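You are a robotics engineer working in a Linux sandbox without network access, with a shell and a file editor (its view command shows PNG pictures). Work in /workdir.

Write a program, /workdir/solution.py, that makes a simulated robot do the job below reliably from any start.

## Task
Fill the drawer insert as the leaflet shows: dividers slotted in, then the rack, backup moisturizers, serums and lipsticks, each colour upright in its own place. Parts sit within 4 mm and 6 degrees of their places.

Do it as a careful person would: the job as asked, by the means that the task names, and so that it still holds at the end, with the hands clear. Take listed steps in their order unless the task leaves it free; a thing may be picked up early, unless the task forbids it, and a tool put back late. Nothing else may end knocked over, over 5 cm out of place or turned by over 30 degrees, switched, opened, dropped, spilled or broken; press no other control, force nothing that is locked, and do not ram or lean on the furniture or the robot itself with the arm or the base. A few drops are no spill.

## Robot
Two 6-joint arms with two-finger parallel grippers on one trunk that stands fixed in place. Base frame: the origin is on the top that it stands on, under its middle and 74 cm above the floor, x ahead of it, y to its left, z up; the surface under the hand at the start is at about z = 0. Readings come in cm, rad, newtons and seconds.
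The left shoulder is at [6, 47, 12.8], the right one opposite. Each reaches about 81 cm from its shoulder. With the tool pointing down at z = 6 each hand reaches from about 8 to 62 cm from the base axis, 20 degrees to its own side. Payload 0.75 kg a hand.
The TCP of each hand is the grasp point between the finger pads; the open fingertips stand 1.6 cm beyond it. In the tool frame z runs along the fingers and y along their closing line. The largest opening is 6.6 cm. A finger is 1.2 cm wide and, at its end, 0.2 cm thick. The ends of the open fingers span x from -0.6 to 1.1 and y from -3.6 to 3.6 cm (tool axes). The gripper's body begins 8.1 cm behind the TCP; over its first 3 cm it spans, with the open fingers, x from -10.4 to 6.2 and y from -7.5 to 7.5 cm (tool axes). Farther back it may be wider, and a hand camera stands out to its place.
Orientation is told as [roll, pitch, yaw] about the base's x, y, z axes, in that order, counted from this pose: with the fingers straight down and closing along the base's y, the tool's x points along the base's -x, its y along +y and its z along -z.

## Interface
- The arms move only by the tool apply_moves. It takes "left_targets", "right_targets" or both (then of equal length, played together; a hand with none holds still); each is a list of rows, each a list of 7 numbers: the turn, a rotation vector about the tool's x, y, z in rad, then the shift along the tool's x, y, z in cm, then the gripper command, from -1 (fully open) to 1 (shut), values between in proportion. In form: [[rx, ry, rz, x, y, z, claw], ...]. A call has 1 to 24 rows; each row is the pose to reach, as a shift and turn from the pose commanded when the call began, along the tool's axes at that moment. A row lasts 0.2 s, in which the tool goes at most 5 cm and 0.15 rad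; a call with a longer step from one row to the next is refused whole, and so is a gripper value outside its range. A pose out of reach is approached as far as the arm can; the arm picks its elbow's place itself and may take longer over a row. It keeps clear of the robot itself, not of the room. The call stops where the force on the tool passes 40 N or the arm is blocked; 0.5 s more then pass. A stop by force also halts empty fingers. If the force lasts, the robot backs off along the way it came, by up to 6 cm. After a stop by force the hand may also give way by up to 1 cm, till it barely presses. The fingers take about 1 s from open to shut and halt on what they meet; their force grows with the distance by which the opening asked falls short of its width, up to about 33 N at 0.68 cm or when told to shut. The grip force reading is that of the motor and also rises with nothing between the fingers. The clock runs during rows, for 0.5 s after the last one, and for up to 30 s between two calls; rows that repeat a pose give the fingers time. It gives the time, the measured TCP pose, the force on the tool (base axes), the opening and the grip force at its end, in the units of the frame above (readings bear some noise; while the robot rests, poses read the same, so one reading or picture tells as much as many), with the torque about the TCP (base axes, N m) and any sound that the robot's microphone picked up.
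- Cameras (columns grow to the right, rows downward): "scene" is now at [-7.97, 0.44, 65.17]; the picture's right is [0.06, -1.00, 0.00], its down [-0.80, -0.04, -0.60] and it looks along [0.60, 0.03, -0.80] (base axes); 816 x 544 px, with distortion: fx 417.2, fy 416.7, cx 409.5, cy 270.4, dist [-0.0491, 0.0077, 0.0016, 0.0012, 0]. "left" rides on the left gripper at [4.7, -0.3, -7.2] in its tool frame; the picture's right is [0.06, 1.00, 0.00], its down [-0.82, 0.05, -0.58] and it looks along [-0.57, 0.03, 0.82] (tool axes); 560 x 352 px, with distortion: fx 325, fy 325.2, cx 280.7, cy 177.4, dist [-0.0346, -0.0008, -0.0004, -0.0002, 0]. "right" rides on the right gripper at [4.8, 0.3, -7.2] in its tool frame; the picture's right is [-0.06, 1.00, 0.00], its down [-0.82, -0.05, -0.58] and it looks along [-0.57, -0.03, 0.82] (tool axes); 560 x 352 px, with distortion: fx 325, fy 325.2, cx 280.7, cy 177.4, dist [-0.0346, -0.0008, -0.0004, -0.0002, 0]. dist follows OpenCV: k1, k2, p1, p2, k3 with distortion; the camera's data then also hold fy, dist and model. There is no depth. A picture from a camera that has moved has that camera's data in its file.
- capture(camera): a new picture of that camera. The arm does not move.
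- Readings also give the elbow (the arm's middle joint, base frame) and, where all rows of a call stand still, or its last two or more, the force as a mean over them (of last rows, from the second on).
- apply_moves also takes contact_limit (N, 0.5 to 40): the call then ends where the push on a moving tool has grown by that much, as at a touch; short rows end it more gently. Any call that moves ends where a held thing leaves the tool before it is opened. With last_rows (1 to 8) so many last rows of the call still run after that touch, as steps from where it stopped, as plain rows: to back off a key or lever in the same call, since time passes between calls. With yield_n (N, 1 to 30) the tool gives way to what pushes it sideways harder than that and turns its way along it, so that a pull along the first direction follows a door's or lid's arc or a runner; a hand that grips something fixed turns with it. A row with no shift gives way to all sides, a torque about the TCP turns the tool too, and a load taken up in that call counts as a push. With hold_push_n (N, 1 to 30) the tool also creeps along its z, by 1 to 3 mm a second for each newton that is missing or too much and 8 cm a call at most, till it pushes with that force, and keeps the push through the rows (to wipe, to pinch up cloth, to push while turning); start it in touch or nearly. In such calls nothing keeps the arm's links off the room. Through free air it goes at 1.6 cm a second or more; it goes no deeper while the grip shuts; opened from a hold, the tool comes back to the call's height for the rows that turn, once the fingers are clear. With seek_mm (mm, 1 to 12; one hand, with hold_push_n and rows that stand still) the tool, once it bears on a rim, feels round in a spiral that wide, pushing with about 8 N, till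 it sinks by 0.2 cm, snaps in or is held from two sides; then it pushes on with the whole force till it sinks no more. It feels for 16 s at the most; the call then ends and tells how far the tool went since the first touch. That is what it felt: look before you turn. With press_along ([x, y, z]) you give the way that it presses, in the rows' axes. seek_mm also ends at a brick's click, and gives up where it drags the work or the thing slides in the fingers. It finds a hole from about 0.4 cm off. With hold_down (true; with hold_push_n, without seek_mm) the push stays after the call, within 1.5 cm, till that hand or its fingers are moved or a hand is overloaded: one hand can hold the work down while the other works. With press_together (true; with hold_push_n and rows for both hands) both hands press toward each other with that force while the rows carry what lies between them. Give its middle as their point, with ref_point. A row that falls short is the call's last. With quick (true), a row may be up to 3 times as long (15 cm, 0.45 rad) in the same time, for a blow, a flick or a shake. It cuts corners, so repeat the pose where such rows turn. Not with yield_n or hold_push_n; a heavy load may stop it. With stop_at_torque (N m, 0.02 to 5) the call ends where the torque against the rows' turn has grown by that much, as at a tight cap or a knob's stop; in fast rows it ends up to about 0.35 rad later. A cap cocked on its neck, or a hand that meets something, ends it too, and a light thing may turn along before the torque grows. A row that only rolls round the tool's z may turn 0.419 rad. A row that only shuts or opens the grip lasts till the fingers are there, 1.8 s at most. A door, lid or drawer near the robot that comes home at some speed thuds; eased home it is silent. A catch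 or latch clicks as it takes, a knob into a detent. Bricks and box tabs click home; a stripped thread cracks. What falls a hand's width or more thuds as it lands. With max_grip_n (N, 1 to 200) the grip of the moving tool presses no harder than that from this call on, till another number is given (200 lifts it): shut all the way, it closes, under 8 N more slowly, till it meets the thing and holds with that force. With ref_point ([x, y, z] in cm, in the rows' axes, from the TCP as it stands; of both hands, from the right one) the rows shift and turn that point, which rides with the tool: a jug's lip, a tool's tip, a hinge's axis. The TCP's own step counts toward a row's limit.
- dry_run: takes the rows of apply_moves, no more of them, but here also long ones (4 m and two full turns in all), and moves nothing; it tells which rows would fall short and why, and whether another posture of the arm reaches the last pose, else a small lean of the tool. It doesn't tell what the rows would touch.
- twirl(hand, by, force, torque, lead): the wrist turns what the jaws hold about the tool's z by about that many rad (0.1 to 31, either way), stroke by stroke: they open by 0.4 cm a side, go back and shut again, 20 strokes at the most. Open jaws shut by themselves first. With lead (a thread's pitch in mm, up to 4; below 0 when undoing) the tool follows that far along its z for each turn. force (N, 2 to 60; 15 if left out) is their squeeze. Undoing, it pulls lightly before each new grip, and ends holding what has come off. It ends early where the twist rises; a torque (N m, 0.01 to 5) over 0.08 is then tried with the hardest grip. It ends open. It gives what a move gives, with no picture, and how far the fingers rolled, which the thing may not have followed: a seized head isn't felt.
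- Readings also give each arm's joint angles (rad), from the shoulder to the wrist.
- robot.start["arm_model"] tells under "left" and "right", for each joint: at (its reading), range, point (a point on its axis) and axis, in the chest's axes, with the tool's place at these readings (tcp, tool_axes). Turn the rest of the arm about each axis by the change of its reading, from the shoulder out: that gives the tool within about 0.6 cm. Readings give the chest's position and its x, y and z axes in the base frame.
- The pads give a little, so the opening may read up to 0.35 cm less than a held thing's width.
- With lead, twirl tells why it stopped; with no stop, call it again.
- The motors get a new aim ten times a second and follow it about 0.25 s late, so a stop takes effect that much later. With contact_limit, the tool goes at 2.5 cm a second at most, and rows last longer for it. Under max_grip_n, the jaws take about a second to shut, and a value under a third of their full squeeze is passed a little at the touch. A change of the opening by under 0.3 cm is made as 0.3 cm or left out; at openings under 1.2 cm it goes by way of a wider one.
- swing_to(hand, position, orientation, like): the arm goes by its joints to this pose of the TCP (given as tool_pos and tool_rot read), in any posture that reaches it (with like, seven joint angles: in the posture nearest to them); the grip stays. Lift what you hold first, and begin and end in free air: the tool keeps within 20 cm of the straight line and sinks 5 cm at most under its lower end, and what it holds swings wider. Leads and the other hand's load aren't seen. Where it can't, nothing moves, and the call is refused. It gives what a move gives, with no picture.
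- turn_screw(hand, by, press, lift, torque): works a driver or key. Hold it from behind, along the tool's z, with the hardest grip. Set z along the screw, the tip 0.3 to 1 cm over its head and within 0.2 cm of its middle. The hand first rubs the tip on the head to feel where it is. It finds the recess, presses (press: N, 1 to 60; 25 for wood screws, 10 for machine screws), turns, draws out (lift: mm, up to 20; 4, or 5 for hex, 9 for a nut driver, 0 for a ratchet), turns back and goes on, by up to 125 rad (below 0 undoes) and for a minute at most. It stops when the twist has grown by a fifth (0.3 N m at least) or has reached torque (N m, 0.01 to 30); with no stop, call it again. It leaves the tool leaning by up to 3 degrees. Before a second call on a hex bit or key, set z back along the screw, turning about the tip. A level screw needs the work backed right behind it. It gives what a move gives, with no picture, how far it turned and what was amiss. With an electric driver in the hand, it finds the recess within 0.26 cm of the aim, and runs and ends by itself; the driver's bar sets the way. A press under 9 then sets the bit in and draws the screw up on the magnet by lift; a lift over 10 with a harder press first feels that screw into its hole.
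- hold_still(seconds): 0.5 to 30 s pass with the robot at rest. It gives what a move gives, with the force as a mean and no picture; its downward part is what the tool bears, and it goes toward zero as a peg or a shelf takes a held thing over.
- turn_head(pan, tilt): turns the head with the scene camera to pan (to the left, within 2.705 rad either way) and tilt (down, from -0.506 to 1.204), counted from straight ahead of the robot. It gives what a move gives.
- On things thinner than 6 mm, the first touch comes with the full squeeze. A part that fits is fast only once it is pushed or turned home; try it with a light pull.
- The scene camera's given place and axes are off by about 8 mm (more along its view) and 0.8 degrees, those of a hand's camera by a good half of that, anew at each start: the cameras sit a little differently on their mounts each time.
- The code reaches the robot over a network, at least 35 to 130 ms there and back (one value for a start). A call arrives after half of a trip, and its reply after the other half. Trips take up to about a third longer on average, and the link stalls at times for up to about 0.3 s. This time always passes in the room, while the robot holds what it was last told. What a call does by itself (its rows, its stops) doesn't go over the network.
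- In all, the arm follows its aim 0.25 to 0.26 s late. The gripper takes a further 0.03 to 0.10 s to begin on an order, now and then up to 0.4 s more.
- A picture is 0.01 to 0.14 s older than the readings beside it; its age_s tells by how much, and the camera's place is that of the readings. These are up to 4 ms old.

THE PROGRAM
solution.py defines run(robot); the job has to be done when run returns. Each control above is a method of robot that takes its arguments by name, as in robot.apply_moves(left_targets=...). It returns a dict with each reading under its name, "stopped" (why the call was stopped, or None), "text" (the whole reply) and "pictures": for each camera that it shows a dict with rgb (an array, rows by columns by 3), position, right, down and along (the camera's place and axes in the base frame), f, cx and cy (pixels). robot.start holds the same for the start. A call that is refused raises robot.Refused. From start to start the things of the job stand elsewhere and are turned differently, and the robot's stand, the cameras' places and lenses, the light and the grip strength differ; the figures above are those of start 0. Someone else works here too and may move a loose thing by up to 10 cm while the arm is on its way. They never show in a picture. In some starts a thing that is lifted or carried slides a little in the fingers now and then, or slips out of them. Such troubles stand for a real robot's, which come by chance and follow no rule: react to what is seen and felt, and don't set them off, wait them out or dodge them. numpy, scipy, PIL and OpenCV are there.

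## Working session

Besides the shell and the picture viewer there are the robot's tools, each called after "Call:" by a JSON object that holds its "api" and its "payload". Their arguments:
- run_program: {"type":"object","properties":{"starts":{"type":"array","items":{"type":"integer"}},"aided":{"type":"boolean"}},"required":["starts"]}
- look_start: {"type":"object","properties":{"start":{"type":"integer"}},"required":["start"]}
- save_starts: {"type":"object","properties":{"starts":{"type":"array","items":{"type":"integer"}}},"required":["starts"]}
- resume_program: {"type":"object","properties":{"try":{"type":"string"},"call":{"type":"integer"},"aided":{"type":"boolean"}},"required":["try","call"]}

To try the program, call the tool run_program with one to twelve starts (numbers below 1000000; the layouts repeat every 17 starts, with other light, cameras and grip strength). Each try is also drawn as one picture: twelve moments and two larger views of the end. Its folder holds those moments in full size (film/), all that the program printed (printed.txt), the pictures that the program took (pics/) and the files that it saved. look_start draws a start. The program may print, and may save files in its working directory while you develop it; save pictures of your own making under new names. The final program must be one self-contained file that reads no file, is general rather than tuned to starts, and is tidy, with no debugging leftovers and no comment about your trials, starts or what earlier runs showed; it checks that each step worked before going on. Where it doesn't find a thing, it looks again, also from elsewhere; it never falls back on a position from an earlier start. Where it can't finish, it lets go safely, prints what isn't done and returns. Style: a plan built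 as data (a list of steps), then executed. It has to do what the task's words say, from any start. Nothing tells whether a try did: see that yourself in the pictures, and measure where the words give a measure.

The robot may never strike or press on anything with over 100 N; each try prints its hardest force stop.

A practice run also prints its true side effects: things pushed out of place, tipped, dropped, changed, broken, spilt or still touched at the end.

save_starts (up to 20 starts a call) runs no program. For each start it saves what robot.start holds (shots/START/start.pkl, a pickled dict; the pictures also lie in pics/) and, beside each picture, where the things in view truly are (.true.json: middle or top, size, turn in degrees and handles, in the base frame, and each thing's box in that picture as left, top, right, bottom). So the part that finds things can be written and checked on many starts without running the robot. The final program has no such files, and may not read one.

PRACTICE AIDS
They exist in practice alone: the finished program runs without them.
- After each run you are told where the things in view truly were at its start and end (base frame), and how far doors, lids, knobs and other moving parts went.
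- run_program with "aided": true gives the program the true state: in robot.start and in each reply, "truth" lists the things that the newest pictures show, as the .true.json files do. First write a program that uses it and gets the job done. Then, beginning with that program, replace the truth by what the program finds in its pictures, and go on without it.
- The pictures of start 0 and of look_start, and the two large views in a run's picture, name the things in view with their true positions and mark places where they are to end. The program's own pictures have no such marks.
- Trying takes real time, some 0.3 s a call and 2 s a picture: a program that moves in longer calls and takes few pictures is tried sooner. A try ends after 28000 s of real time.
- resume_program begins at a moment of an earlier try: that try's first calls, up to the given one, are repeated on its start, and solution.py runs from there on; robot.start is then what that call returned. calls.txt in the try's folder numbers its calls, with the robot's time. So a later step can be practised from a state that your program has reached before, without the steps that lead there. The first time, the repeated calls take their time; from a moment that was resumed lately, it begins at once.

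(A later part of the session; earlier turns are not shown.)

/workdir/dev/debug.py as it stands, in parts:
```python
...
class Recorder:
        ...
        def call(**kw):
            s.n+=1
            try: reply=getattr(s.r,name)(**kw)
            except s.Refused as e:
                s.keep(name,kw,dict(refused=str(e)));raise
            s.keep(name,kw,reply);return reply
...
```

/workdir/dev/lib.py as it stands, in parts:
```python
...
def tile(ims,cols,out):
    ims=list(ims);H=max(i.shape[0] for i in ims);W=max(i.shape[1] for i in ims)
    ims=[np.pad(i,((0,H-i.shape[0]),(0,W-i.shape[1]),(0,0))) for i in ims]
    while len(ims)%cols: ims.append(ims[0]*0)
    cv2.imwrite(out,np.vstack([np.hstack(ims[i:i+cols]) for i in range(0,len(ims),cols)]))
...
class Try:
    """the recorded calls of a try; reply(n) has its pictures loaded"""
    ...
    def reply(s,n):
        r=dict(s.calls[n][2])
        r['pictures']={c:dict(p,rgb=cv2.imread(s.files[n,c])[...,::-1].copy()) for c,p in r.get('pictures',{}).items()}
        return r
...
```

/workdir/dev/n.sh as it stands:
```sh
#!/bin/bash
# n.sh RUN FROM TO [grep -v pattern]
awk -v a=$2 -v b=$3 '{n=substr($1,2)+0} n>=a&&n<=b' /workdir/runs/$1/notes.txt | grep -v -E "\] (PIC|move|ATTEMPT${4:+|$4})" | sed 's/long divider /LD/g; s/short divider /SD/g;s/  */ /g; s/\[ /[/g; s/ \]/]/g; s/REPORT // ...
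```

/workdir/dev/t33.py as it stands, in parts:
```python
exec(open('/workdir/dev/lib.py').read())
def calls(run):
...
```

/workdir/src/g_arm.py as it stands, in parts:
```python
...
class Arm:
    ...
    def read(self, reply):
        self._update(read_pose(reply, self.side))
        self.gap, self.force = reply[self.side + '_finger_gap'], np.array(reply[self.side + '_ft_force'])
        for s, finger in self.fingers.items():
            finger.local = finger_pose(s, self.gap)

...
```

```bash
cd /workdir; ls runs/012_start0/pics | grep png | sed -n 18,50p | tr '\n' ' '; sed -n 60,80p runs/012_start0/calls.txt | cut -c1-150; cat dev/lib.py | head -90
```

```text
040_right.png 043_right.png 045_right.png 048_right.png 050_right.png 053_right.png 055_scene.png 058_left.png 059_scene.png 070_left.png 071_right.png 072_scene.png 079_left.png 080_right.png 081_scene.png 086_left.png 087_right.png 088_scene.png 090_left.png 091_right.png 092_scene.png 095_left.png 096_right.png 097_scene.png 103_left.png 104_right.png 105_scene.png 107_left.png 108_right.png 109_scene.png 116_left.png 117_right.png 118_scene.png 60 129.6 s apply_moves
61 132.1 s apply_moves
62 134.5 s apply_moves
63 136.9 s apply_moves
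64 139.3 s apply_moves
65 139.5 s capture
66 139.6 s capture
67 139.7 s capture
68 142.5 s apply_moves
69 144.9 s apply_moves
70 147.6 s apply_moves
71 147.7 s capture
72 147.8 s capture
73 147.9 s capture
74 149.9 s apply_moves
75 150.0 s capture
76 150.1 s capture
77 150.2 s capture
78 153.1 s apply_moves
79 155.5 s apply_moves
80 155.6 s capture
import glob,os,pickle,sys,time,json
sys.path.insert(0,'/workdir/dev')
for _f in sorted(glob.glob('/workdir/src/*.py')): exec(compile(open(_f).read(),_f,'exec'))
np.set_printoptions(precision=3,suppress=True,linewidth=170)
def draw(view,edges,scale=2,flip=None,crop=None,gamma=1):
    im=np.ascontiguousarray((255*(np.clip(view.rgb[...,::-1],0,255)/255)**gamma).astype(np.uint8))
    im=cv2.resize(im,None,fx=scale,fy=scale,interpolation=cv2.INTER_CUBIC)
    for e in edges:
        if e.view is not view: continue
        px=view.project(apply(e.thing.T,e.points))[0]; s=e.support() if hasattr(e,'weight') else np.ones(len(px))
        for p,k in zip(px,s):
            cv2.circle(im,tuple(int(v) for v in np.round(((p+.5)*scale-.5)*16)),10 if scale<3 else 18,(0,255,0) if k>.4 else (0,0,255),-1,cv2.LINE_AA,4)
    if crop is not None: im=im[int(crop[1]*scale):int(crop[3]*scale),int(crop[0]*scale):int(crop[2]*scale)]
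    if view.size[0]<600 if flip is None else flip: im=im[::-1,::-1]
    return np.ascontiguousarray(im)
def render(view,scene,scale=1,alpha=.5,flip=None,gamma=1):
    """picture with the outlines of the rendered models"""
    W,H=(view.size*scale).astype(int);px=(np.stack(np.meshgrid(np.arange(W),np.arange(H)),-1).reshape(-1,2)+.5)/scale-.5
    r=[cast(scene,view.T[:3,3],view.rays(c)) for c in np.array_split(px,max(1,len(px)//30000))]
    d,m,n,o=[np.concatenate(x) for x in zip(*r)];lab=(o*64+m).reshape(H,W);n=n.reshape(H,W,3)
    ed=np.zeros((H,W),bool)
    ed[1:]|=(lab[1:]!=lab[:-1])|(np.sum(n[1:]*n[:-1],2)<.6);ed[:,1:]|=(lab[:,1:]!=lab[:,:-1])|(np.sum(n[:,1:]*n[:,:-1],2)<.6)
    im=draw(view,[],scale,False,None,gamma)[:H,:W];im[ed]=im[ed]*(1-alpha)+np.array([0,255,0])*alpha
    if view.size[0]<600 if flip is None else flip: im=im[::-1,::-1]
    return np.ascontiguousarray(im)
def tile(ims,cols,out):
    ims=list(ims);H=max(i.shape[0] for i in ims);W=max(i.shape[1] for i in ims)
    ims=[np.pad(i,((0,H-i.shape[0]),(0,W-i.shape[1]),(0,0))) for i in ims]
    while len(ims)%cols: ims.append(ims[0]*0)
    cv2.imwrite(out,np.vstack([np.hstack(ims[i:i+cols]) for i in range(0,len(ims),cols)]))
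def bundle(P,sig,build,items,iters=8,widths=(3,2.5,2,1.5,1.2,1,.8,.8),step=4):
    """Fits shape parameters. build(P)->{key:Shape}; items: (beliefs, [(view,thing)], scene()); things carry .key"""
    P0=dict(P);keys=[k for k in P if sig.get(k,.3)>0];n=len(keys)
    Ls=[]
    for B,_,_ in items:
        w,V=np.linalg.eigh(B.cov);Ls.append([V[:,w>1e-10]*np.sqrt(w[w>1e-10]),np.zeros((w>1e-10).sum())])
    for it in range(iters):
        w=widths[min(it,len(widths)-1)]
        S=build(P); D=[build({**P,k:P[k]+1e-5}) for k in keys]
        A=np.diag([1/sig.get(k,.3)**2 for k in keys]);b=A@np.array([P0[k]-P[k] for k in keys]);back=[];sup=[]
        for (B,pairs,scene),Lu in zip(items,Ls):
            L,u=Lu;H=np.eye(len(u));g=-u.copy();C=np.zeros((len(u),n))
            for f in B.frames:
                if getattr(f,'key',None) in S: f.shape=S[f.key]
            for v,th in pairs:
                e=Edges(v,th,scene(v),step)
                if len(e)<5: continue
                e.search(int(3*w+2)); miss=e.misses();Jt,Jc=e.slopes(); J=(Jt@th.jacobian()+Jc@v.frame.jacobian())@L
                Jp=np.zeros((len(e),n))
                if getattr(th,'key',None) in S:
                  eye=apply(inverse(th.T),v.T[:3,3]);base=th.shape.outline(eye)[0]
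                  for k,Sk in enumerate(D):
                    o=Sk[th.key].outline(eye)[0]
                    if len(o)==len(base): Jp[:,k]=np.sum(((o-base)[e.index]/1e-5)@th.T[:3,:3].T*Jt[:,:3],1)
                  sup.append(e.support().mean())
                Jp[np.abs(Jp)>1e3]=0
                p=e.weight*np.exp(-.5*(miss/w)**2);p/=p.sum(1,keepdims=True)+OUTLIER
                W=p.sum(1)[:,None];r=(p*miss).sum(1)
                H+=(J*W).T@J;g+=J.T@r;C+=(J*W).T@Jp;A+=(Jp*W).T@Jp;b+=Jp.T@r
            Hi=np.linalg.inv(H);A-=C.T@Hi@C;b-=C.T@Hi@g;back.append((B,Lu,Hi,g,C))
        d=np.linalg.solve(A,b)*1.2
        for k,x in zip(keys,d): P[k]+=x
        for B,Lu,Hi,g,C in back: du=Hi@(g-C@d);Lu[1]+=du;B.correct(Lu[0]@du)
    S=build(P)
    for B,_,_ in items:
        for f in B.frames:
            if getattr(f,'key',None) in S: f.shape=S[f.key]
    print('support',round(np.mean(sup),3),{k:round(float(P[k]),3) for k in keys})
    return P
def note(*a): pass
class Try:
    """the recorded calls of a try; reply(n) has its pictures loaded"""
    def __init__(s,run):
        s.dir=glob.glob(f'/workdir/runs/{run}/')[0];s.calls=[]
        with open(s.dir+'replies.pkl','rb') as f:
            try:
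                while 1: s.calls.append(pickle.load(f))
            except (EOFError,pickle.UnpicklingError): pass
        files=sorted(glob.glob(s.dir+'pics/*.png'),key=lambda f:int(os.path.basename(f).split('_')[0]));s.files={}
        for c in('left','right','scene'):
            mine=[f for f in files if f.endswith(c+'.png')];want=[n for n,k in enumerate(s.calls) if c in k[2].get('pictures',{})]
            s.files.update({(n,c):f for n,f in zip(want,mine)})
    def reply(s,n):
        r=dict(s.calls[n][2])
        r['pictures']={c:dict(p,rgb=cv2.imread(s.files[n,c])[...,::-1].copy()) for c,p in r.get('pictures',{}).items()}
        return r
    def pics(s):
        return [(int(w[0][1:-1]),w[2],w[3]) for w in map(str.split,open(s.dir+'notes.txt')) if w[1]=='PIC']
```

```bash
cd /workdir; export OMP_NUM_THREADS=1; cat > dev/pp.py <<'E'
"""pp.py RUN cols scale call... : tiles the pictures of those calls (hand pictures flipped) into v/a.png"""
import sys
exec(open('/workdir/dev/lib.py').read())
t=Try(sys.argv[1]);ims=[];sc=float(sys.argv[3])
for a in sys.argv[4:]:
    n,*crop=a.split(':');n=int(n)
    for c,p in t.reply(n)['pictures'].items():
        im=p['rgb'][...,::-1]
        if c!='scene': im=im[::-1,::-1]
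        if crop: x0,y0,x1,y1=map(int,crop[0].split(','));im=im[y0:y1,x0:x1]
        k=sc*(float(crop[1]) if len(crop)>1 else 1)
        im=cv2.resize(np.ascontiguousarray(im),None,fx=k,fy=k,interpolation=cv2.INTER_CUBIC if k>1 else cv2.INTER_AREA)
        cv2.putText(im,f'{n}',(3,14),0,.5,(0,255,255),1);ims.append(im)
if os.path.exists('/workdir/v/a.png'): os.remove('/workdir/v/a.png')
tile(ims,int(sys.argv[2]),'/workdir/v/a.png')
E
python3 dev/pp.py 012_start0 2 1.5 65 66 71 72
```

```text
(no output)
```

View /workdir/v/a.png

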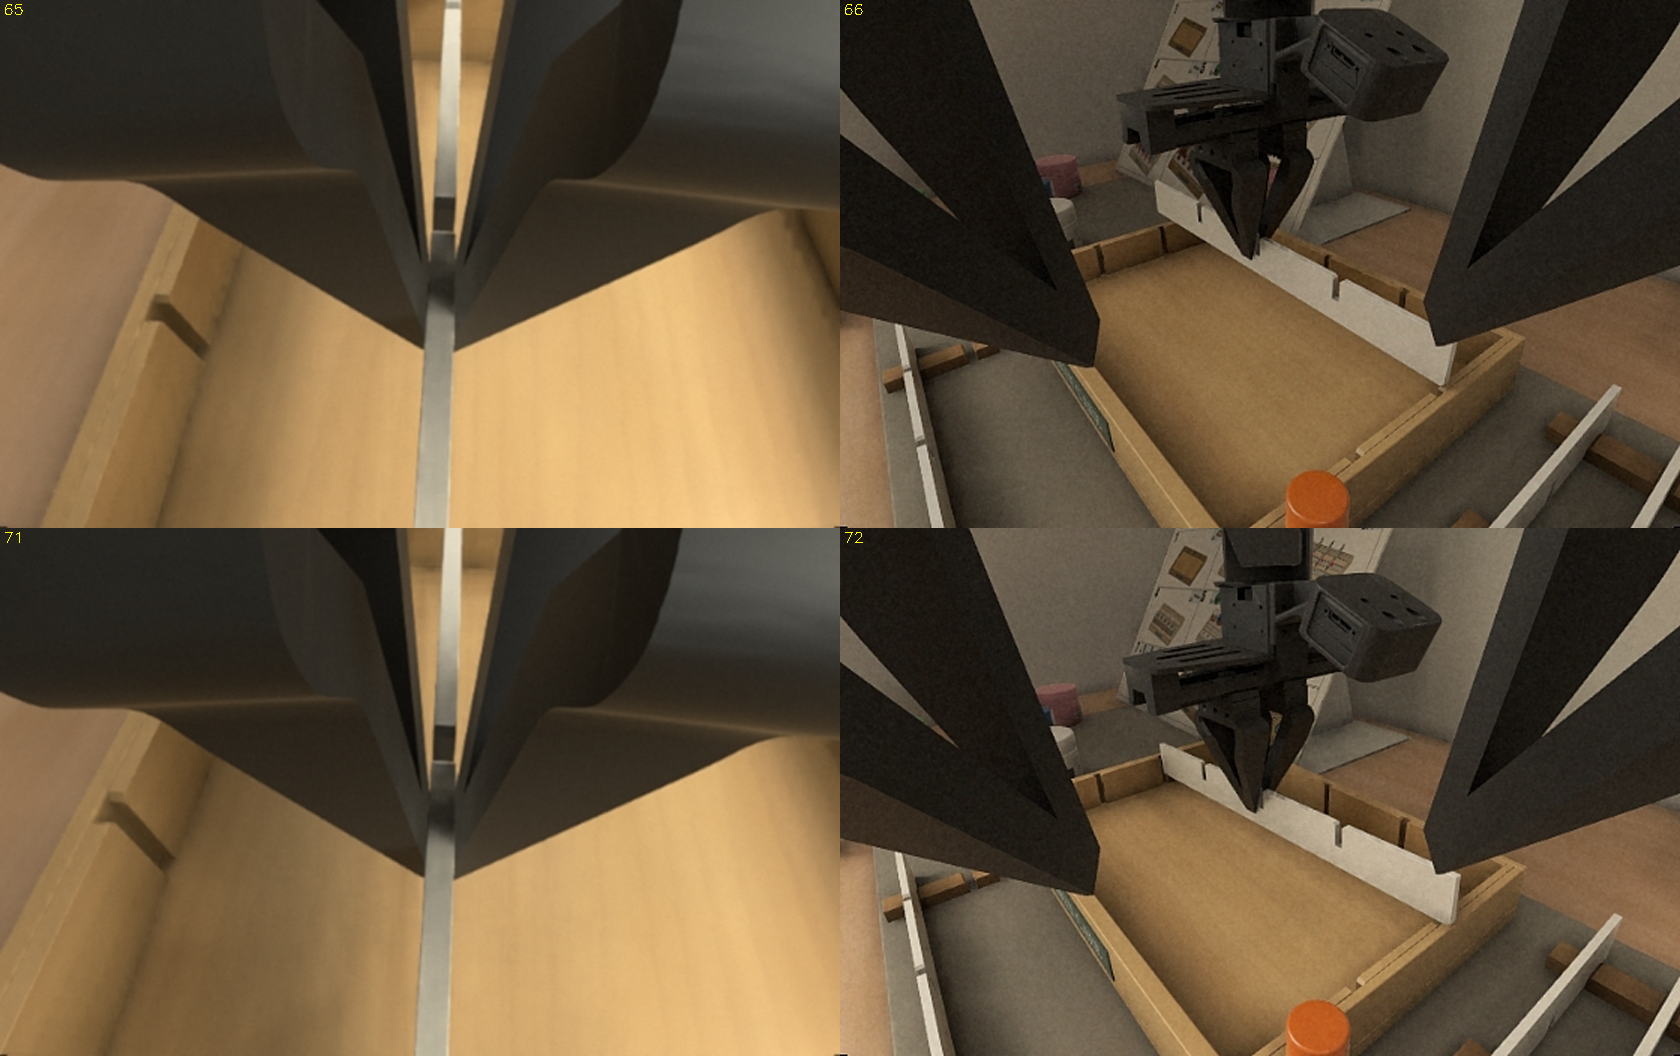

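```bash
cd /workdir; grep -n CHECKPOINT runs/012_start19/notes.txt runs/012_start20/notes.txt | cut -c1-100; bash dev/n.sh 012_start19 46 1000 'SETTLE|WATCH|AGAIN' | sed 's/ insert \[.*//' | head -90
```

```text
runs/012_start19/notes.txt:165:[45] CHECKPOINT long divider 2 cpu 44.184
runs/012_start19/notes.txt:327:[132] CHECKPOINT long divider 1 cpu 54.31
runs/012_start19/notes.txt:398:[172] CHECKPOINT short divider 3 cpu 60.136
runs/012_start19/notes.txt:736:[354] CHECKPOINT end cpu 85.275
runs/012_start20/notes.txt:162:[45] CHECKPOINT long divider 1 cpu 43.962
runs/012_start20/notes.txt:286:[112] CHECKPOINT long divider 2 cpu 52.048
runs/012_start20/notes.txt:410:[179] CHECKPOINT short divider 1 cpu 62.381
runs/012_start20/notes.txt:703:[339] CHECKPOINT end cpu 88.836
[48] hover LD2 b-t [.05 -.16 .06] true [24.5, 5.2, 2.3] -90.0 0
[53] REACHED [.003 .048 -.005 .002 .002 .003]
[54] GRIPPED LD2 .32 [-.176 -.002 -.015 .002 .005 .004]
[60] above LD2 off [.36 .1 3.67] [.3 . .2] b-t [.04 .03 -.03] true [42.1, 5.3, 6.8] -90.0 0
[64] above LD2 off [.21 .04 3.67] [2. .3 .] b-t [.09 .02 -.02] true [41.9, 5.2, 6.8] -90.0 2
[70] DOWN [.132 .123 .295 .006 .001 -.003] [13.1 -14.7 5.1]
[73] down LD2 off [.26 -.02 2.39] [2.1 .3 -.4] b-t [.05 .06 -.] true [42.0, 5.1, 5.5] -90.0 2
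[77] down LD2 off [.16 -.05 3.82] [-. .6 .2] b-t [.05 .08 .03] true [41.9, 5.1, 6.9] -90.0 1
[82] above LD2 off [.13 .05 3.73] [1.7 -.1 .4] b-t [. .04 .04] true [41.9, 5.2, 6.8] -89.0 2
[87] DOWN [.215 .159 .316 -.001 . -.006] [12.3 -14.7 4.]
[90] down LD2 off [.37 -.02 2.4] [2.2 .1 -.7] b-t [.04 .06 .01] true [42.1, 5.1, 5.5] -91.0 2
[94] down LD2 off [.18 .04 3.8] [-.1 .4 .3] b-t [.06 .07 .01] true [41.9, 5.2, 6.9] -90.0 0
[102] above LD2 off [.32 .1 3.74] [2.2 .2 .2] b-t [-. .08 .04] true [42.1, 5.2, 6.8] -89.0 2
[105] DOWN [-.008 -.098 -.062 -.004 . -.002] [16. -17.3 .4]
[108] down LD2 off [.25 -.38 2.09] [-3.3 -.1 .2] b-t [.03 .03 -.] true [42.0, 4.9, 5.2] -90.0 3
[112] down LD2 off [.1 .05 4.03] [-.1 -. -.1] b-t [.08 .08 .04] true [41.8, 5.2, 7.1] -90.0 0
[117] above LD2 off [.09 .02 3.77] [1.8 .1 .2] b-t [.06 .1 -.02] true [41.8, 5.1, 6.9] -90.0 2
[120] DOWN [.063 .191 -.302 .008 .009 .003] [15.4 -17.5 -.6]
[123] down LD2 off [.1 -.05 1.78] [.4 .5 .3] b-t [-.02 -.03 -.01] true [41.9, 5.1, 4.9] -90.0 1
[124] DOWN [-.011 -.044 .226 -.003 .001 .] [2. -1.4 4.6]
[127] down LD2 off [.1 -.05 .19] [-.4 .2 .2] b-t [.07 -.01 .] true [41.9, 5.1, 3.3] -90.0 0
[132] left LD2 off [.12 -.05 .08] [.3 . .5] b-t [.09 -.03 -.01] true [41.9, 5.1, 3.2] -90.0 0
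[132] CHECKPOINT LD1 cpu 54.31
[132] MOVE LD1 4.558 4.558 ('left', array([1.74, . , 2.45]), array([35.727, 5.374, 1.652]))
[136] hover LD1 b-t [.01 -.19 .01] true [21.1, 5.2, 2.3] -90.0 0
[140] REACHED [-.058 .088 .135 -.003 .002 .002]
[141] GRIPPED LD1 .32 [-.08 .118 -.004 -.001 .003 .002]
[147] above LD1 off [.16 .07 4.09] [.2 .3 -.3] b-t [.15 .03 .01] true [35.9, 5.1, 7.2] -90.0 0
[155] above LD1 off [.25 .14 3.91] [1.9 . .1] b-t [.13 -.04 -.07] true [36.0, 5.2, 7.1] -90.0 2
[160] DOWN [.042 .142 -.191 .002 -. -.001] [11.8 -18.5 -1.4]
[163] down LD1 off [.13 -.01 1.48] [-1.4 .3 .2] b-t [.01 .08 -.01] true [36.0, 4.9, 4.6] -90.0 1
[164] DOWN [-.014 .128 .119 -.001 .005 .003] [-10.5 15.3 2.1]
[167] down LD1 off [.1 .03 .04] [-.1 .9 .1] b-t [-. -.01 -.06] true [36.0, 5.0, 3.2] -90.0 0
[172] left LD1 off [.21 .02 .05] [-.1 -1.4 .] b-t [.05 -.02 -.04] true [36.0, 5.0, 3.2] -90.0 0
[172] CHECKPOINT SD3 cpu 60.136
[172] MOVE SD3 11.018 4.792 ('right', array([-1.516, . , 2.631]), array([41.806, -1.823, 1.656]))
[176] hover SD3 b-t [.07 -.02 .05] true [43.0, -14.2, 2.3] .0 0
[180] REACHED [.057 .08 -.057 .003 -.005 -.002]
[181] GRIPPED SD3 .32 [.049 .04 -.137 .003 -.001 -.003]
[187] above SD3 off [.13 .19 3.8] [-.3 -.5 .3] b-t [.18 .03 -.1] true [41.8, -1.9, 7.0] 1.0 0
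[195] above SD3 off [.05 -.08 3.28] [-. .1 -.] b-t [.32 .05 -.12] true [41.6, -2.2, 6.5] .0 1
[201] DOWN [.061 .155 .639 .007 -.006 -.003] [3.7 5.1 13.5]
[204] down SD3 off [.2 .13 2.56] [.3 -.6 -.5] b-t [.36 .06 -.24] true [41.7, -2.0, 5.9] .0 1
[208] down SD3 off [.32 .04 3.8] [-.3 .9 .1] b-t [.82 .09 -.3] true [41.5, -2.1, 7.2] 1.0 1
[216] above SD3 off [-.08 .2 3.57] [.3 -.4 -.] b-t [.67 .03 -.23] true [41.2, -1.9, 6.9] 1.0 1
[222] DOWN [.006 .064 .017 .003 -.002 -.] [1.4 4.2 4.7]
[225] down SD3 off [.04 .01 1.95] [-. -.4 .] b-t [.6 .05 -.25] true [41.4, -2.1, 5.3] 1.0 1
[226] DOWN [.096 .118 1.202 .012 -.015 .001] [-1.7 -.1 18.8]
[229] down SD3 off [.16 .09 1.17] [.2 -.8 -.1] b-t [.61 .03 -.33] true [41.5, -2.0, 4.6] .0 0
[233] down SD3 off [-.02 -.13 3.91] [-.1 -.1 .2] b-t [.64 .01 -.28] true [41.3, -2.2, 7.3] 1.0 1
[240] above SD3 off [-.09 .12 3.28] [.1 .6 -.] b-t [.69 .05 -.21] true [41.2, -2.0, 6.6] .0 1
[241] DOWN [.074 -.051 .016 -.002 -.005 .003] [1.2 3. 4.3]
[244] down SD3 off [-.03 .01 1.93] [-.3 .5 .3] b-t [.66 .06 -.27] true [41.3, -2.1, 5.3] 1.0 1
[245] DOWN [.061 .097 1.231 .011 -.009 .004] [-3. -4.4 17.7]
[248] down SD3 off [.09 .1 1.13] [.1 -1. -.1] b-t [.64 .04 -.36] true [41.4, -2.0, 4.6] .0 0
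[252] down SD3 off [.07 . 3.67] [-.2 .7 .1] b-t [.56 .04 -.32] true [41.5, -2.1, 7.1] 1.0 1
[260] above SD3 off [-. -.18 3.45] [.4 -. .] b-t [.67 -.05 -.34] true [41.3, -2.2, 6.9] 1.0 2
[266] DOWN [-.1 .017 .124 .001 -.003 -.004] [-.4 -1.6 2.9]
[269] down SD3 off [-.11 -.1 2.07] [. -.1 -.2] b-t [.66 -.07 -.32] true [41.2, -2.1, 5.5] .0 2
[270] DOWN [.078 .064 1.223 .007 -.011 -.005] [-1.3 -1.9 17.3]
[273] down SD3 off [.14 .07 1.13] [-.1 -.8 -.2] b-t [.69 .01 -.36] true [41.4, -2.0, 4.6] .0 0
[277] down SD3 off [-.05 -.18 3.72] [-.5 . .1] b-t [.62 -.03 -.37] true [41.3, -2.2, 7.2] 1.0 1
[285] above SD3 off [-.01 .15 3.48] [.4 .2 -.1] b-t [.66 -.03 -.32] true [41.3, -1.9, 6.9] .0 2
[289] DOWN [-.025 .035 -.017 -. . -.002] [.7 .2 3.6]
[292] down SD3 off [.06 .01 1.97] [-.1 .1 -.2] b-t [.63 -.05 -.32] true [41.4, -2.0, 5.4] .0 2
[293] DOWN [.091 .042 1.153 .01 -.015 -.003] [3.1 5.6 17.7]
[296] down SD3 off [.12 .06 1.17] [.1 -.9 -.2] b-t [.57 -.1 -.33] true [41.5, -1.9, 4.6] .0 1
[300] down SD3 off [-.1 -.12 3.86] [.2 -.5 .2] b-t [.36 -.09 -.34] true [41.5, -2.1, 7.3] 1.0 2
[308] above SD3 off [-.11 -.02 3.35] [-. .6 -.1] b-t [.47 -.09 -.24] true [41.4, -2.0, 6.7] .0 2
[309] DOWN [-.007 .024 .498 .004 -.004 -.001] [4.8 6.7 9.8]
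[312] down SD3 off [-.21 .03 2.45] [.2 -1.1 -.4] b-t [.34 -.05 -.35] true [41.4, -2.0, 5.9] .0 2
[316] down SD3 off [.1 .01 4.16] [.2 1.2 .] b-t [.4 .04 -.23] true [41.7, -2.0, 7.5] 1.0 2
[324] above SD3 off [.03 .17 3.39] [.1 .2 -.1] b-t [.5 -. -.2] true [41.5, -1.8, 6.7] 1.0 2
[326] DOWN [.156 .122 .644 .007 -.014 -.] [5.4 10.8 13.1]
[329] down SD3 off [.36 .36 2.62] [.3 -.5 .2] b-t [.61 -.01 -.27] true [41.7, -1.6, 6.0] 1.0 2
[333] down SD3 off [-.03 -.11 3.71] [-.6 -.5 .2] b-t [.54 .04 -.26] true [41.4, -2.1, 7.1] 1.0 1
[341] above SD3 off [-. -.16 3.87] [.5 .1 -.3] b-t [.57 .06 -.24] true [41.4, -2.2, 7.3] .0 3
[347] DOWN [-.077 .237 .99 .009 . .003] [-1.6 -1.2 3.5]
[350] down SD3 off [-.33 -.03 3.46] [-1.3 4. .1] b-t [.25 .03 .25] true [41.5, -2.0, 6.6] 1.0 3
[354] down SD3 off [.1 .02 4.17] [-.4 .2 .5] b-t [.21 -.07 1.04] true [41.8, -1.9, 7.3] 1.0 4
[354] TROUBLE the SD3 does not go in
[354] CHECKPOINT end cpu 85.275
```

```bash
cd /workdir; export OMP_NUM_THREADS=1; bash dev/n.sh 012_start19 185 230 'SETTLE|AGAIN|REPORT|DOWN' ;python3 dev/pp.py 012_start19 3 1.1 193 194 195:250,150,610,376:1.55 227 228 229:250,150,610,376:1.55
```

```text
[187] WATCH SD3 .69(118)/.53(48)/.65(24) all .67 moved 2.709
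[195] WATCH SD3 .71(119)/.50(47)/.45(18) all .67 moved 1.852
[204] WATCH SD3 .73(118)/.39(43)/.54(17) all .69 moved 1.988
[208] WATCH SD3 .70(119)/.49(42)/.62(20) all .68 moved 1.544
[216] WATCH SD3 .71(118)/.44(43)/.59(16) all .68 moved 1.959
[225] WATCH SD3 .74(120)/.54(35)/.46(12) all .70 moved 1.282
[229] WATCH SD3 .73(118)/.51(35)/.37(11) all .68 moved 2.615
```

View /workdir/v/a.png

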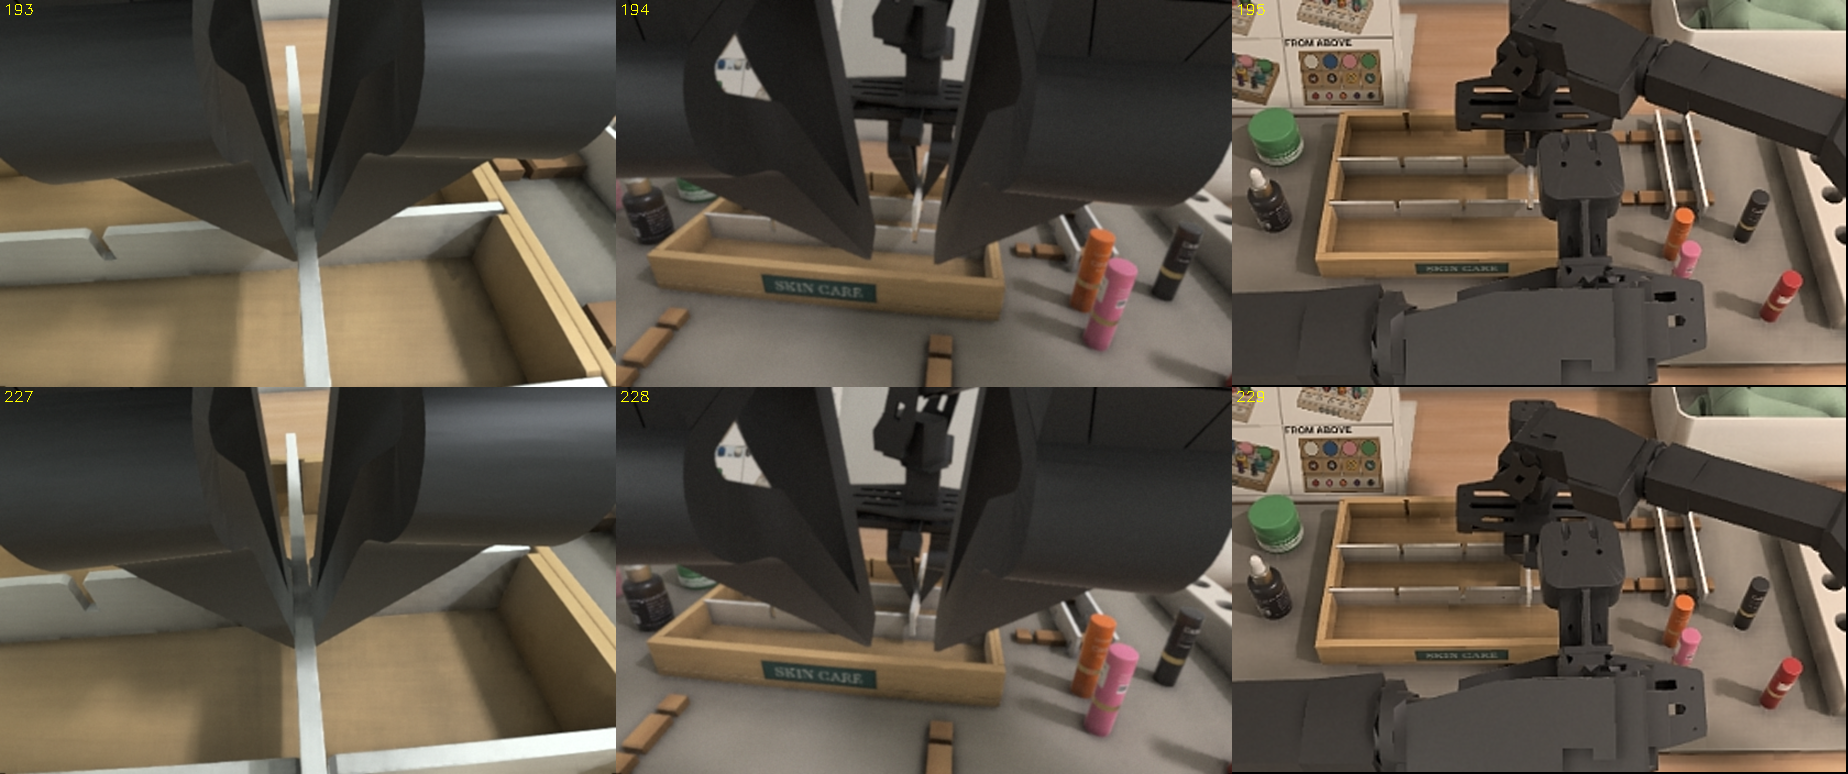

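```bash
cd /workdir; cat src/d_vision.py src/i_motion.py
```

```text
# ----------------------------------------------------------------------------
# Pictures, and fitting the models' edges to them
# ----------------------------------------------------------------------------


def told_pose(picture):
    u, _, vt = np.linalg.svd(np.array([picture[k] for k in ('right', 'down', 'along')], float).T)
    return pose(picture['position'], u @ vt)


class View:
    """A picture, the frame from which it was taken, and how the arms stood then."""

    def __init__(self, picture, frame, camera=None, postures=None):
        self.frame, self.camera, self.postures = frame, camera, postures
        self.rgb = np.asarray(picture['rgb'], np.float32)
        self.smooth = cv2.GaussianBlur(self.rgb, (0, 0), 0.6)
        self.size = np.array(self.rgb.shape[1::-1])
        self.focal = np.array([picture['f'], picture.get('fy', picture['f'])], float)
        self.centre = np.array([picture['cx'], picture['cy']], float)
        self.dist = np.array(picture.get('dist', np.zeros(5)), float)

    @property
    def T(self):
        return self.frame.T

    def _bend(self, xy):
        k1, k2, p1, p2, k3 = self.dist
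        x, y = xy[..., 0], xy[..., 1]
        r2 = np.minimum(x * x + y * y, 3.0)
        k = 1 + r2 * (k1 + r2 * (k2 + r2 * k3))
        return np.stack([x * k + 2 * p1 * x * y + p2 * (r2 + 2 * x * x),
                         y * k + p1 * (r2 + 2 * y * y) + 2 * p2 * x * y], -1)

    def project(self, points):
        """Pixels and depths of points of the base frame."""
        c = apply(inverse(self.T), points)
        z = c[..., 2]
        return self._bend(c[..., :2] / np.maximum(z, 0.3)[..., None]) * self.focal + self.centre, z

    def rays(self, pixels):
        want = (np.asarray(pixels, float) - self.centre) / self.focal
        xy = want.copy()
        for _ in range(6):
            xy += want - self._bend(xy)
        return unit(np.concatenate([xy, np.ones_like(xy[..., :1])], -1)) @ self.T[:3, :3].T

    def shows(self, pixels, depth, margin=3):
        return (depth > 1) & np.all((pixels > margin) & (pixels < self.size - 1 - margin), -1)

    def sample(self, pixels, image=None):
        image = self.smooth if image is None else image
        flat = np.asarray(pixels, np.float32).reshape(-1, 2)
        count = len(flat)
        flat = np.concatenate([flat, np.zeros((512 - count % 512, 2), np.float32)]).reshape(-1, 512, 2)
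        out = cv2.remap(image, flat, None, cv2.INTER_LINEAR, borderMode=cv2.BORDER_REPLICATE)
        return out.reshape((-1,) + image.shape[2:])[:count].reshape(np.shape(pixels)[:-1] + image.shape[2:])


HOLLOW_TRUST = 0.5


class Edges:
    """Points on the visible edges of a thing, each with the steps in the picture that may be it."""

    CHOICES = 4

    def __init__(self, view, thing, scene, step=5.0):
        self.view, self.thing = view, thing
        eye = view.T[:3, 3]
        points, tangents = thing.shape.outline(apply(inverse(thing.T), eye))
        pixels, depth = view.project(apply(thing.T, points))
        along = view.project(apply(thing.T, points + tangents))[0] - pixels
        length = np.linalg.norm(along, axis=1)
        keep = view.shows(pixels, depth) & (length > 0.25 * np.linalg.norm(tangents, axis=1) * view.focal[0] / np.maximum(depth, 1))
        keep &= np.diff(np.floor(np.cumsum(np.where(keep, np.minimum(length / step, 1), 0))), prepend=0) > 0
        index = np.flatnonzero(keep)
        pixels, across = pixels[index], unit(along[index]) @ [[0, 1.0], [-1.0, 0]]
        to_point = apply(thing.T, points[index]) - eye
        reach = np.linalg.norm(to_point, axis=1)
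        rays = np.concatenate([unit(to_point), view.rays(pixels - 1.3 * across), view.rays(pixels + 1.3 * across)])
        t, material, normal, _ = (np.split(x, 3) for x in cast(scene, eye, rays))
        differs = (material[1] != material[2]) | (np.sum(normal[1] * normal[2], 1) < 0.7)
        drop = np.minimum(t[1], 500) - np.minimum(t[2], 500)
        drop = np.sign(drop) * (np.abs(drop) > 1.0 + 0.02 * reach)
        keep = (t[0] > reach - 0.06) & (differs | (drop != 0))
        tone = [TONES[material[k]] + np.outer(SIDE_SHADE * (np.maximum(normal[k][:, 2], 0) - 1), [1, 0, 0]) for k in (1, 2)]
        self.index, self.across = index[keep], across[keep]
        self.points = points[self.index]
        self.sides = np.stack([material[1], material[2]], 1)[keep]
        self.change = (tone[1] - tone[0] + np.outer(drop * DROP_SHADE, [1, 0, 0]))[keep]
        self.leeway = (TONE_SPREADS[material[1]] ** 2 + TONE_SPREADS[material[2]] ** 2)[keep]
        self.trust = np.where(t[1] + t[2] < 2 * reach, HOLLOW_TRUST, 1.0)[keep]
        self.leeway[:, 0] += 0.03 * (np.sum((normal[1] - normal[2]) ** 2, 1) + np.abs(drop))[keep]

    def __len__(self):
        return len(self.points)

    def search(self, reach):
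        """Finds the steps within reach pixels and how much each looks like the expected one."""
        view, n = self.view, len(self)
        pixels = view.project(apply(self.thing.T, self.points))[0]
        s = np.arange(-reach - 3, reach + 3.1, 0.5)
        line = pixels[:, None] + s[:, None] * self.across[:, None]
        along = (self.across @ [[0, 1.0], [-1.0, 0]])[:, None]
        profile = sum(view.sample(line + k * along) for k in (-2, -1, 0, 1, 2)) / 5
        slope = np.linalg.norm(profile[:, 7:-5] - profile[:, 5:-7], axis=2)
        tone = tones(profile)
        change = tone[:, 12:] - tone[:, :-12]
        change[..., 0] = tone[:, 10:-2, 0] - tone[:, 2:-10, 0]
        leeway = self.leeway[:, None] + (0.25 * self.change[:, None]) ** 2
        miss = np.sum((change - self.change[:, None]) ** 2 / leeway, 2)
        strength = np.sum((change / TONE_NOISE) ** 2, 2)
        rival = cv2.dilate(slope, np.ones((1, 13), np.uint8))
        crisp = slope - 0.5 * cv2.blur(slope, (13, 1))
        crisp = np.maximum(crisp, 0) ** 2
        weight = (1 + miss / 6) ** -3 * strength / (strength + 9) * crisp / (crisp + 6 + (0.2 * rival) ** 2)
        before, at, after = slope[:, :-2], slope[:, 1:-1], slope[:, 2:]
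        peak = (at > before) & (at >= after) & view.shows(line[:, 7:-7], 9.0, 1)
        weight = np.where(peak, weight[:, 1:-1], 0)
        place = s[7:-7] + 0.25 * np.clip((before - after) / np.minimum(before - 2 * at + after, -1e-6), -1, 1)
        best = np.argsort(-weight, 1)[:, :self.CHOICES + reach // 8]
        self.weight = np.take_along_axis(weight, best, 1)
        self.found = np.take_along_axis(place, best, 1) + np.sum(pixels * self.across, 1)[:, None]

    def misses(self):
        """The distances from the points to the steps found."""
        pixels = self.view.project(apply(self.thing.T, self.points))[0]
        return (self.found - np.sum(pixels * self.across, 1)[:, None]) * self.trust[:, None]

    def slopes(self):
        """How far the points move across their edges with a nudge of the thing, and of the camera."""
        T = self.thing.T
        world = apply(T, self.points)
        pixels = self.view.project(world + np.r_[np.zeros((1, 3)), np.eye(3) * 0.01][:, None])[0]
        level = np.sum(pixels * self.across, 2)
        grad = (level[1:] - level[0]).T / 0.01 * self.trust[:, None]
        return np.c_[grad, np.cross(world - T[:3, 3], grad)], -np.c_[grad, np.cross(world - self.view.T[:3, 3], grad)]

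    def support(self, width=1.0):
        """For each point, how well the picture bears it out (0 to 1)."""
        near = np.exp(-0.5 * (self.misses() / width) ** 2)
        return np.max(np.minimum(self.weight * 4, 1) * near, 1)


EDGE_NOISE = 0.9
OUTLIER = 0.02
# Points of one thing err together, so all of them tell no more than this many independent ones.
POINTS_WORTH = 120


class Steps:
    """The steps found near all edge points, as a linear problem in unknowns of unit variance."""

    def __init__(self, miss, weight, worth, J, mean):
        self.miss, self.weight, self.worth, self.J, self.mean = miss, weight, worth, J, mean

    def settle(self, x, width):
        """Robust least squares in which each point leans on the steps near it."""
        for w in np.r_[np.geomspace(width, 0.8, 7), 0.7, 0.7]:
            r = self.miss - (self.J @ x)[:, None]
            p = self.weight * np.exp(-0.5 * (r / w) ** 2)
            p *= self.worth[:, None] / (p.sum(1, keepdims=True) + OUTLIER)
            noise = max(w, EDGE_NOISE) ** 2
            H = (self.J * p.sum(1)[:, None]).T @ self.J / noise + np.eye(len(x))
            x = x + np.linalg.solve(H, self.J.T @ np.sum(p * r, 1) / noise + self.mean - x)
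        return x, H

    def merits(self, tries, width, skip=1):
        r = self.miss[::skip, :, None] - (self.J[::skip] @ tries.T)[:, None]
        p = np.sum(self.weight[::skip, :, None] * np.exp(-0.5 * (r / width) ** 2), 1)
        return 0.5 * skip * self.worth[::skip] @ np.log1p(p / OUTLIER) - 0.5 * np.sum((tries - self.mean) ** 2, 1)

    def solve(self, doubt, share, random):
        """The best of many starts, for points that may be off by doubt pixels."""
        size = len(self.mean)
        starts, width = [np.zeros(size)], float(np.clip(doubt, 1.2, 3.0))
        if doubt <= 1.2:
            return self.settle(starts[0], width)
        tries = random.normal(size=(int(min(1500, 60 * doubt)), size)) * share
        width = max(1.5, 0.3 * doubt)
        order = np.argsort(-self.merits(tries, width, max(1, len(self.J) // 300)))
        starts += list(tries[order[:int(min(12, 3 + doubt))]])
        results = []
        for _ in range(3):
            results += [self.settle(x, width) for x in starts]
            x, H = results[int(np.argmax(self.merits(np.array([r[0] for r in results]), 0.8)))]
            results, width = [(x, H)], min(width, 2.0)
            loose = np.eye(size) + (H - np.eye(size)) * min(0.1, 0.6 / self.worth.sum())
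            starts = x + random.normal(size=(8, size)) @ np.linalg.cholesky(np.linalg.inv(loose)).T
        return x, H


class Fit:
    """Corrects the beliefs so that the edges of things lie on the edges in pictures.

    pairs lists (view, thing) to match; scene(view) gives the placed shapes that may hide them.
    With a seed, the fit begins at a pose drawn from the beliefs and not at the likeliest one."""

    def __init__(self, beliefs, pairs, scene, rounds=3, seed=0, step=5.0):
        frames = list(dict.fromkeys(f for view, thing in pairs for f in (view.frame, thing)))
        used = np.flatnonzero(np.any([f.jacobian() for f in frames], (0, 1)))
        values, vectors = np.linalg.eigh(beliefs.cov[np.ix_(used, used)])
        values, vectors = values[values > 1e-11], vectors[:, values > 1e-11]
        to_states = beliefs.cov[:, used] @ vectors / np.sqrt(values)
        random = np.random.default_rng(seed)
        self.moved, H = random.normal(size=len(values)) * (seed > 0), np.eye(len(values))
        beliefs.correct(to_states @ self.moved)
        for turn in range(rounds):
            shapes = {view: scene(view) for view in dict(pairs)}
            self.nudges = {f: f.jacobian() @ to_states for f in frames}
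            self.edges = [e for e in (Edges(view, thing, shapes[view], step) for view, thing in pairs) if len(e)]
            if not self.edges:
                break
            doubts = [np.sqrt(np.percentile(np.sum(self._slopes(e) ** 2, 1), 80)) * 0.3 ** turn for e in self.edges]
            for e, doubt in zip(self.edges, doubts):
                e.search(int(np.clip(3 * doubt + 3, 4, 70)))
            x, H = self.steps().solve(max(doubts), 0.4 ** turn, random)
            self.moved += x
            beliefs.correct(to_states @ x)
        beliefs.cov -= to_states @ (np.eye(len(H)) - np.linalg.inv(H)) @ to_states.T

    def _slopes(self, edges):
        by_thing, by_camera = edges.slopes()
        return by_thing @ self.nudges[edges.thing] + by_camera @ self.nudges[edges.view.frame]

    def steps(self):
        most = max(e.weight.shape[1] for e in self.edges)

        def stack(rows):
            return np.concatenate([np.pad(r, ((0, 0), (0, most - r.shape[1]))) for r in rows])

        worth = np.concatenate([np.full(len(e), POINTS_WORTH / (POINTS_WORTH + len(e))) for e in self.edges])
        return Steps(stack(e.misses() for e in self.edges), stack(e.weight for e in self.edges), worth,
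                     np.concatenate([self._slopes(e) for e in self.edges]), -self.moved)

    def support(self, thing=None, view=None):
        """How well the pictures bear out the edges (0 to 1), and how many points were looked at."""
        each = [e.support() for e in self.edges if thing in (None, e.thing) and view in (None, e.view)]
        each = np.concatenate(each + [np.zeros(0)])
        return each.sum() / max(len(each), 1), len(each)


# ----------------------------------------------------------------------------
# Getting about without touching anything
# ----------------------------------------------------------------------------

TALLEST = 11.0
ARM_GAP = 3.5
WRIST_REACH = 59.3
ELBOW_ROOM = 5.0


class Obstacles:
    """Distances from points to the things that stand around. Where one is missing, it may be anywhere."""

    def __init__(self, world, without=()):
        points = world.skins(without)
        self.world, self.tree, self.top = world, cKDTree(points), points[:, 2].max()
        self.fixed = cKDTree(np.concatenate([apply(T, shape.skin(1.0)) for shape, T in world.fixtures()]))

    def clearance(self, points, most=2.5):
        near = points[points[:, 2] < self.top + most]
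        distances = [self.tree.query(near, distance_upper_bound=most)[0],
                     self.fixed.query(points, distance_upper_bound=most + 0.5)[0] - 0.3,
                     [most, self.world.wall - points[:, 1].max()]]
        return float(np.concatenate(distances).min())

    def headroom(self, points):
        """How far the points are above the ground, or above all that may stand there unseen."""
        if self.world.unexplored:
            return float(points[:, 2].min() - TALLEST)
        low = points[points[:, 2] < points[:, 2].min() + 2.0]
        return float(np.min(low[:, 2] - self.world.ground(low[:, :2])))


def elbow_excess(world, arm, q):
    """By how much the upper arm leans back too far towards the wall."""
    room = world.wall - ELBOW_ROOM - SHOULDERS[arm.side][1]
    return max(0.0, -np.arcsin(min(1.0, room / (UPPER_ARM[2] * max(-np.sin(q[0]), 0.01)))) - q[1])


def off_wall(world, arm, q):
    return q + elbow_excess(world, arm, q) * np.array([0, 1, -1, 0, 0, 0])


def reachable(world, arm, q, margin=0.03):
    return leeway(q) > margin and q[2] < 2.8 and not elbow_excess(world, arm, q)


def raised(arm, q, rise):
    """The joints for the tool that much higher; it gives way towards the shoulder where the reach ends."""
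    T = shifted(arm.tool_at(q), rise * UP)
    w = T[:3, 3] - WRIST * T[:3, 2] - SHOULDERS[arm.side]
    reach = max(WRIST_REACH, norm(w - rise * UP))
    excess = max(0.0, np.hypot(w[0], w[1]) - np.sqrt(max(reach ** 2 - w[2] ** 2, 1.0)))
    return np.clip(arm.solve(shifted(T, -excess * unit(w * [1, 1, 0]))), JOINT_LOW, JOINT_HIGH)


def moving_points(arm, q, whole=False):
    """Points on the arm and on what it holds."""
    points = [arm.skin(q, whole=whole)]
    if arm.load is not None:
        points.append(apply(arm.tool_at(q) @ arm.load.local, arm.load.shape.skin(0.6)))
    return np.concatenate(points)


class Sweep:
    """The room that an arm takes up at some joint readings."""

    def __init__(self, arm, qs):
        self.tree = cKDTree(np.concatenate([moving_points(arm, q, whole=True)[::2] for q in qs]))

    def distance(self, arm, qs):
        """How near the other arm comes to it along a path."""
        return min(self.tree.query(moving_points(arm, q, whole=True)[::3], distance_upper_bound=8.0)[0].min() for q in qs)


def route(world, arm, goal):
    """The lowest clear path to these joints: straight up, across by the joints, and straight down."""
    obstacles = Obstacles(world)

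    def room(q):
        points = moving_points(arm, q)
        return min(obstacles.clearance(points), obstacles.headroom(points))

    def climb(q, level):
        rise = level - moving_points(arm, q)[:, 2].min()
        return [q] + [off_wall(world, arm, raised(arm, q, rise * t)) for t in eased(int(rise / 3.0 + 2.0)) if rise > 0.5]

    for level in (0.0, 5.0, 7.5, 10.0, 13.0, 16.0, 20.0, 25.0, 31.0):
        up, down = climb(arm.q, level), climb(goal, level)
        across = [up[-1]] + [off_wall(world, arm, q) for q in arm.sweep(down[-1], up[-1])]
        probes = [(a + b) / 2 for a, b in zip(across, across[1:])] + across
        if all(room(q) > 1.8 for q in probes) and all(room(q) > min(room(way[0]) - 0.2, 1.0) for way in (up, down) for q in way):
            return up[1:] + (across if len(up) > 1 else across[1:]) + (down[::-1] if len(down) > 1 else [])
    raise Trouble(f'no clear way for the {arm.side} arm')


def travel(world, arm, goal, ahead=()):
    """Takes an arm to these joints. The other one first makes way for that, and for the joints that lie ahead."""
    path = route(world, arm, goal)
    other = world.other(arm)
    if Sweep(other, [other.q]).distance(arm, path + list(ahead)) < ARM_GAP:
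        rest(world, other)
    if Sweep(other, [other.q]).distance(arm, path + list(ahead)) < 0.5 * ARM_GAP:
        raise Trouble('the arms are in the way of each other')
    arm.sag = 0.5 * arm.sag
    arm.follow(path)


def outward(arm, p, lean=0.0, turn=0.0):
    """A tool pose that faces away from the shoulder, with the fingers leaning outward."""
    return pose(p, rot_z(heading(p - SHOULDERS[arm.side]) + turn) @ rot_y(-lean) @ TOOL_DOWN)


def rest_joints(arm):
    return backward(arm.side, outward(arm, SHOULDERS[arm.side] * [1.0, 0.9, 0.0] + [17.0, 0.0, 28.0]))


def rest(world, arm):
    if norm(arm.q - rest_joints(arm)) > 0.2:
        arm.follow(route(world, arm, rest_joints(arm)))


def viewpoints(world, arm, target, distance, tilt, turn):
    """Joints at which the hand's camera looks at a point, about so far tilted from straight down."""
    obstacles, target = Obstacles(world), np.asarray(target, float)
    for more, share in product((0.0, 0.15, 0.3), (1.0, 0.6)):
        R = outward(arm, target, tilt + more - angle_between(arm.camera.local[:3, 2], UP), turn * share)[:3, :3]
        camera = pose(R=R) @ arm.camera.local
        for reach in distance * np.array([1.0, 1.1, 0.9, 1.2, 1.35]):
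            q = arm.solve(pose(target - reach * camera[:3, 2] - camera[:3, 3], R))
            if reachable(world, arm, q, 0.05):
                points = arm.skin(q)
                if obstacles.headroom(points) > 2.0 and obstacles.clearance(points, 4.0) >= 4.0:
                    yield q
```

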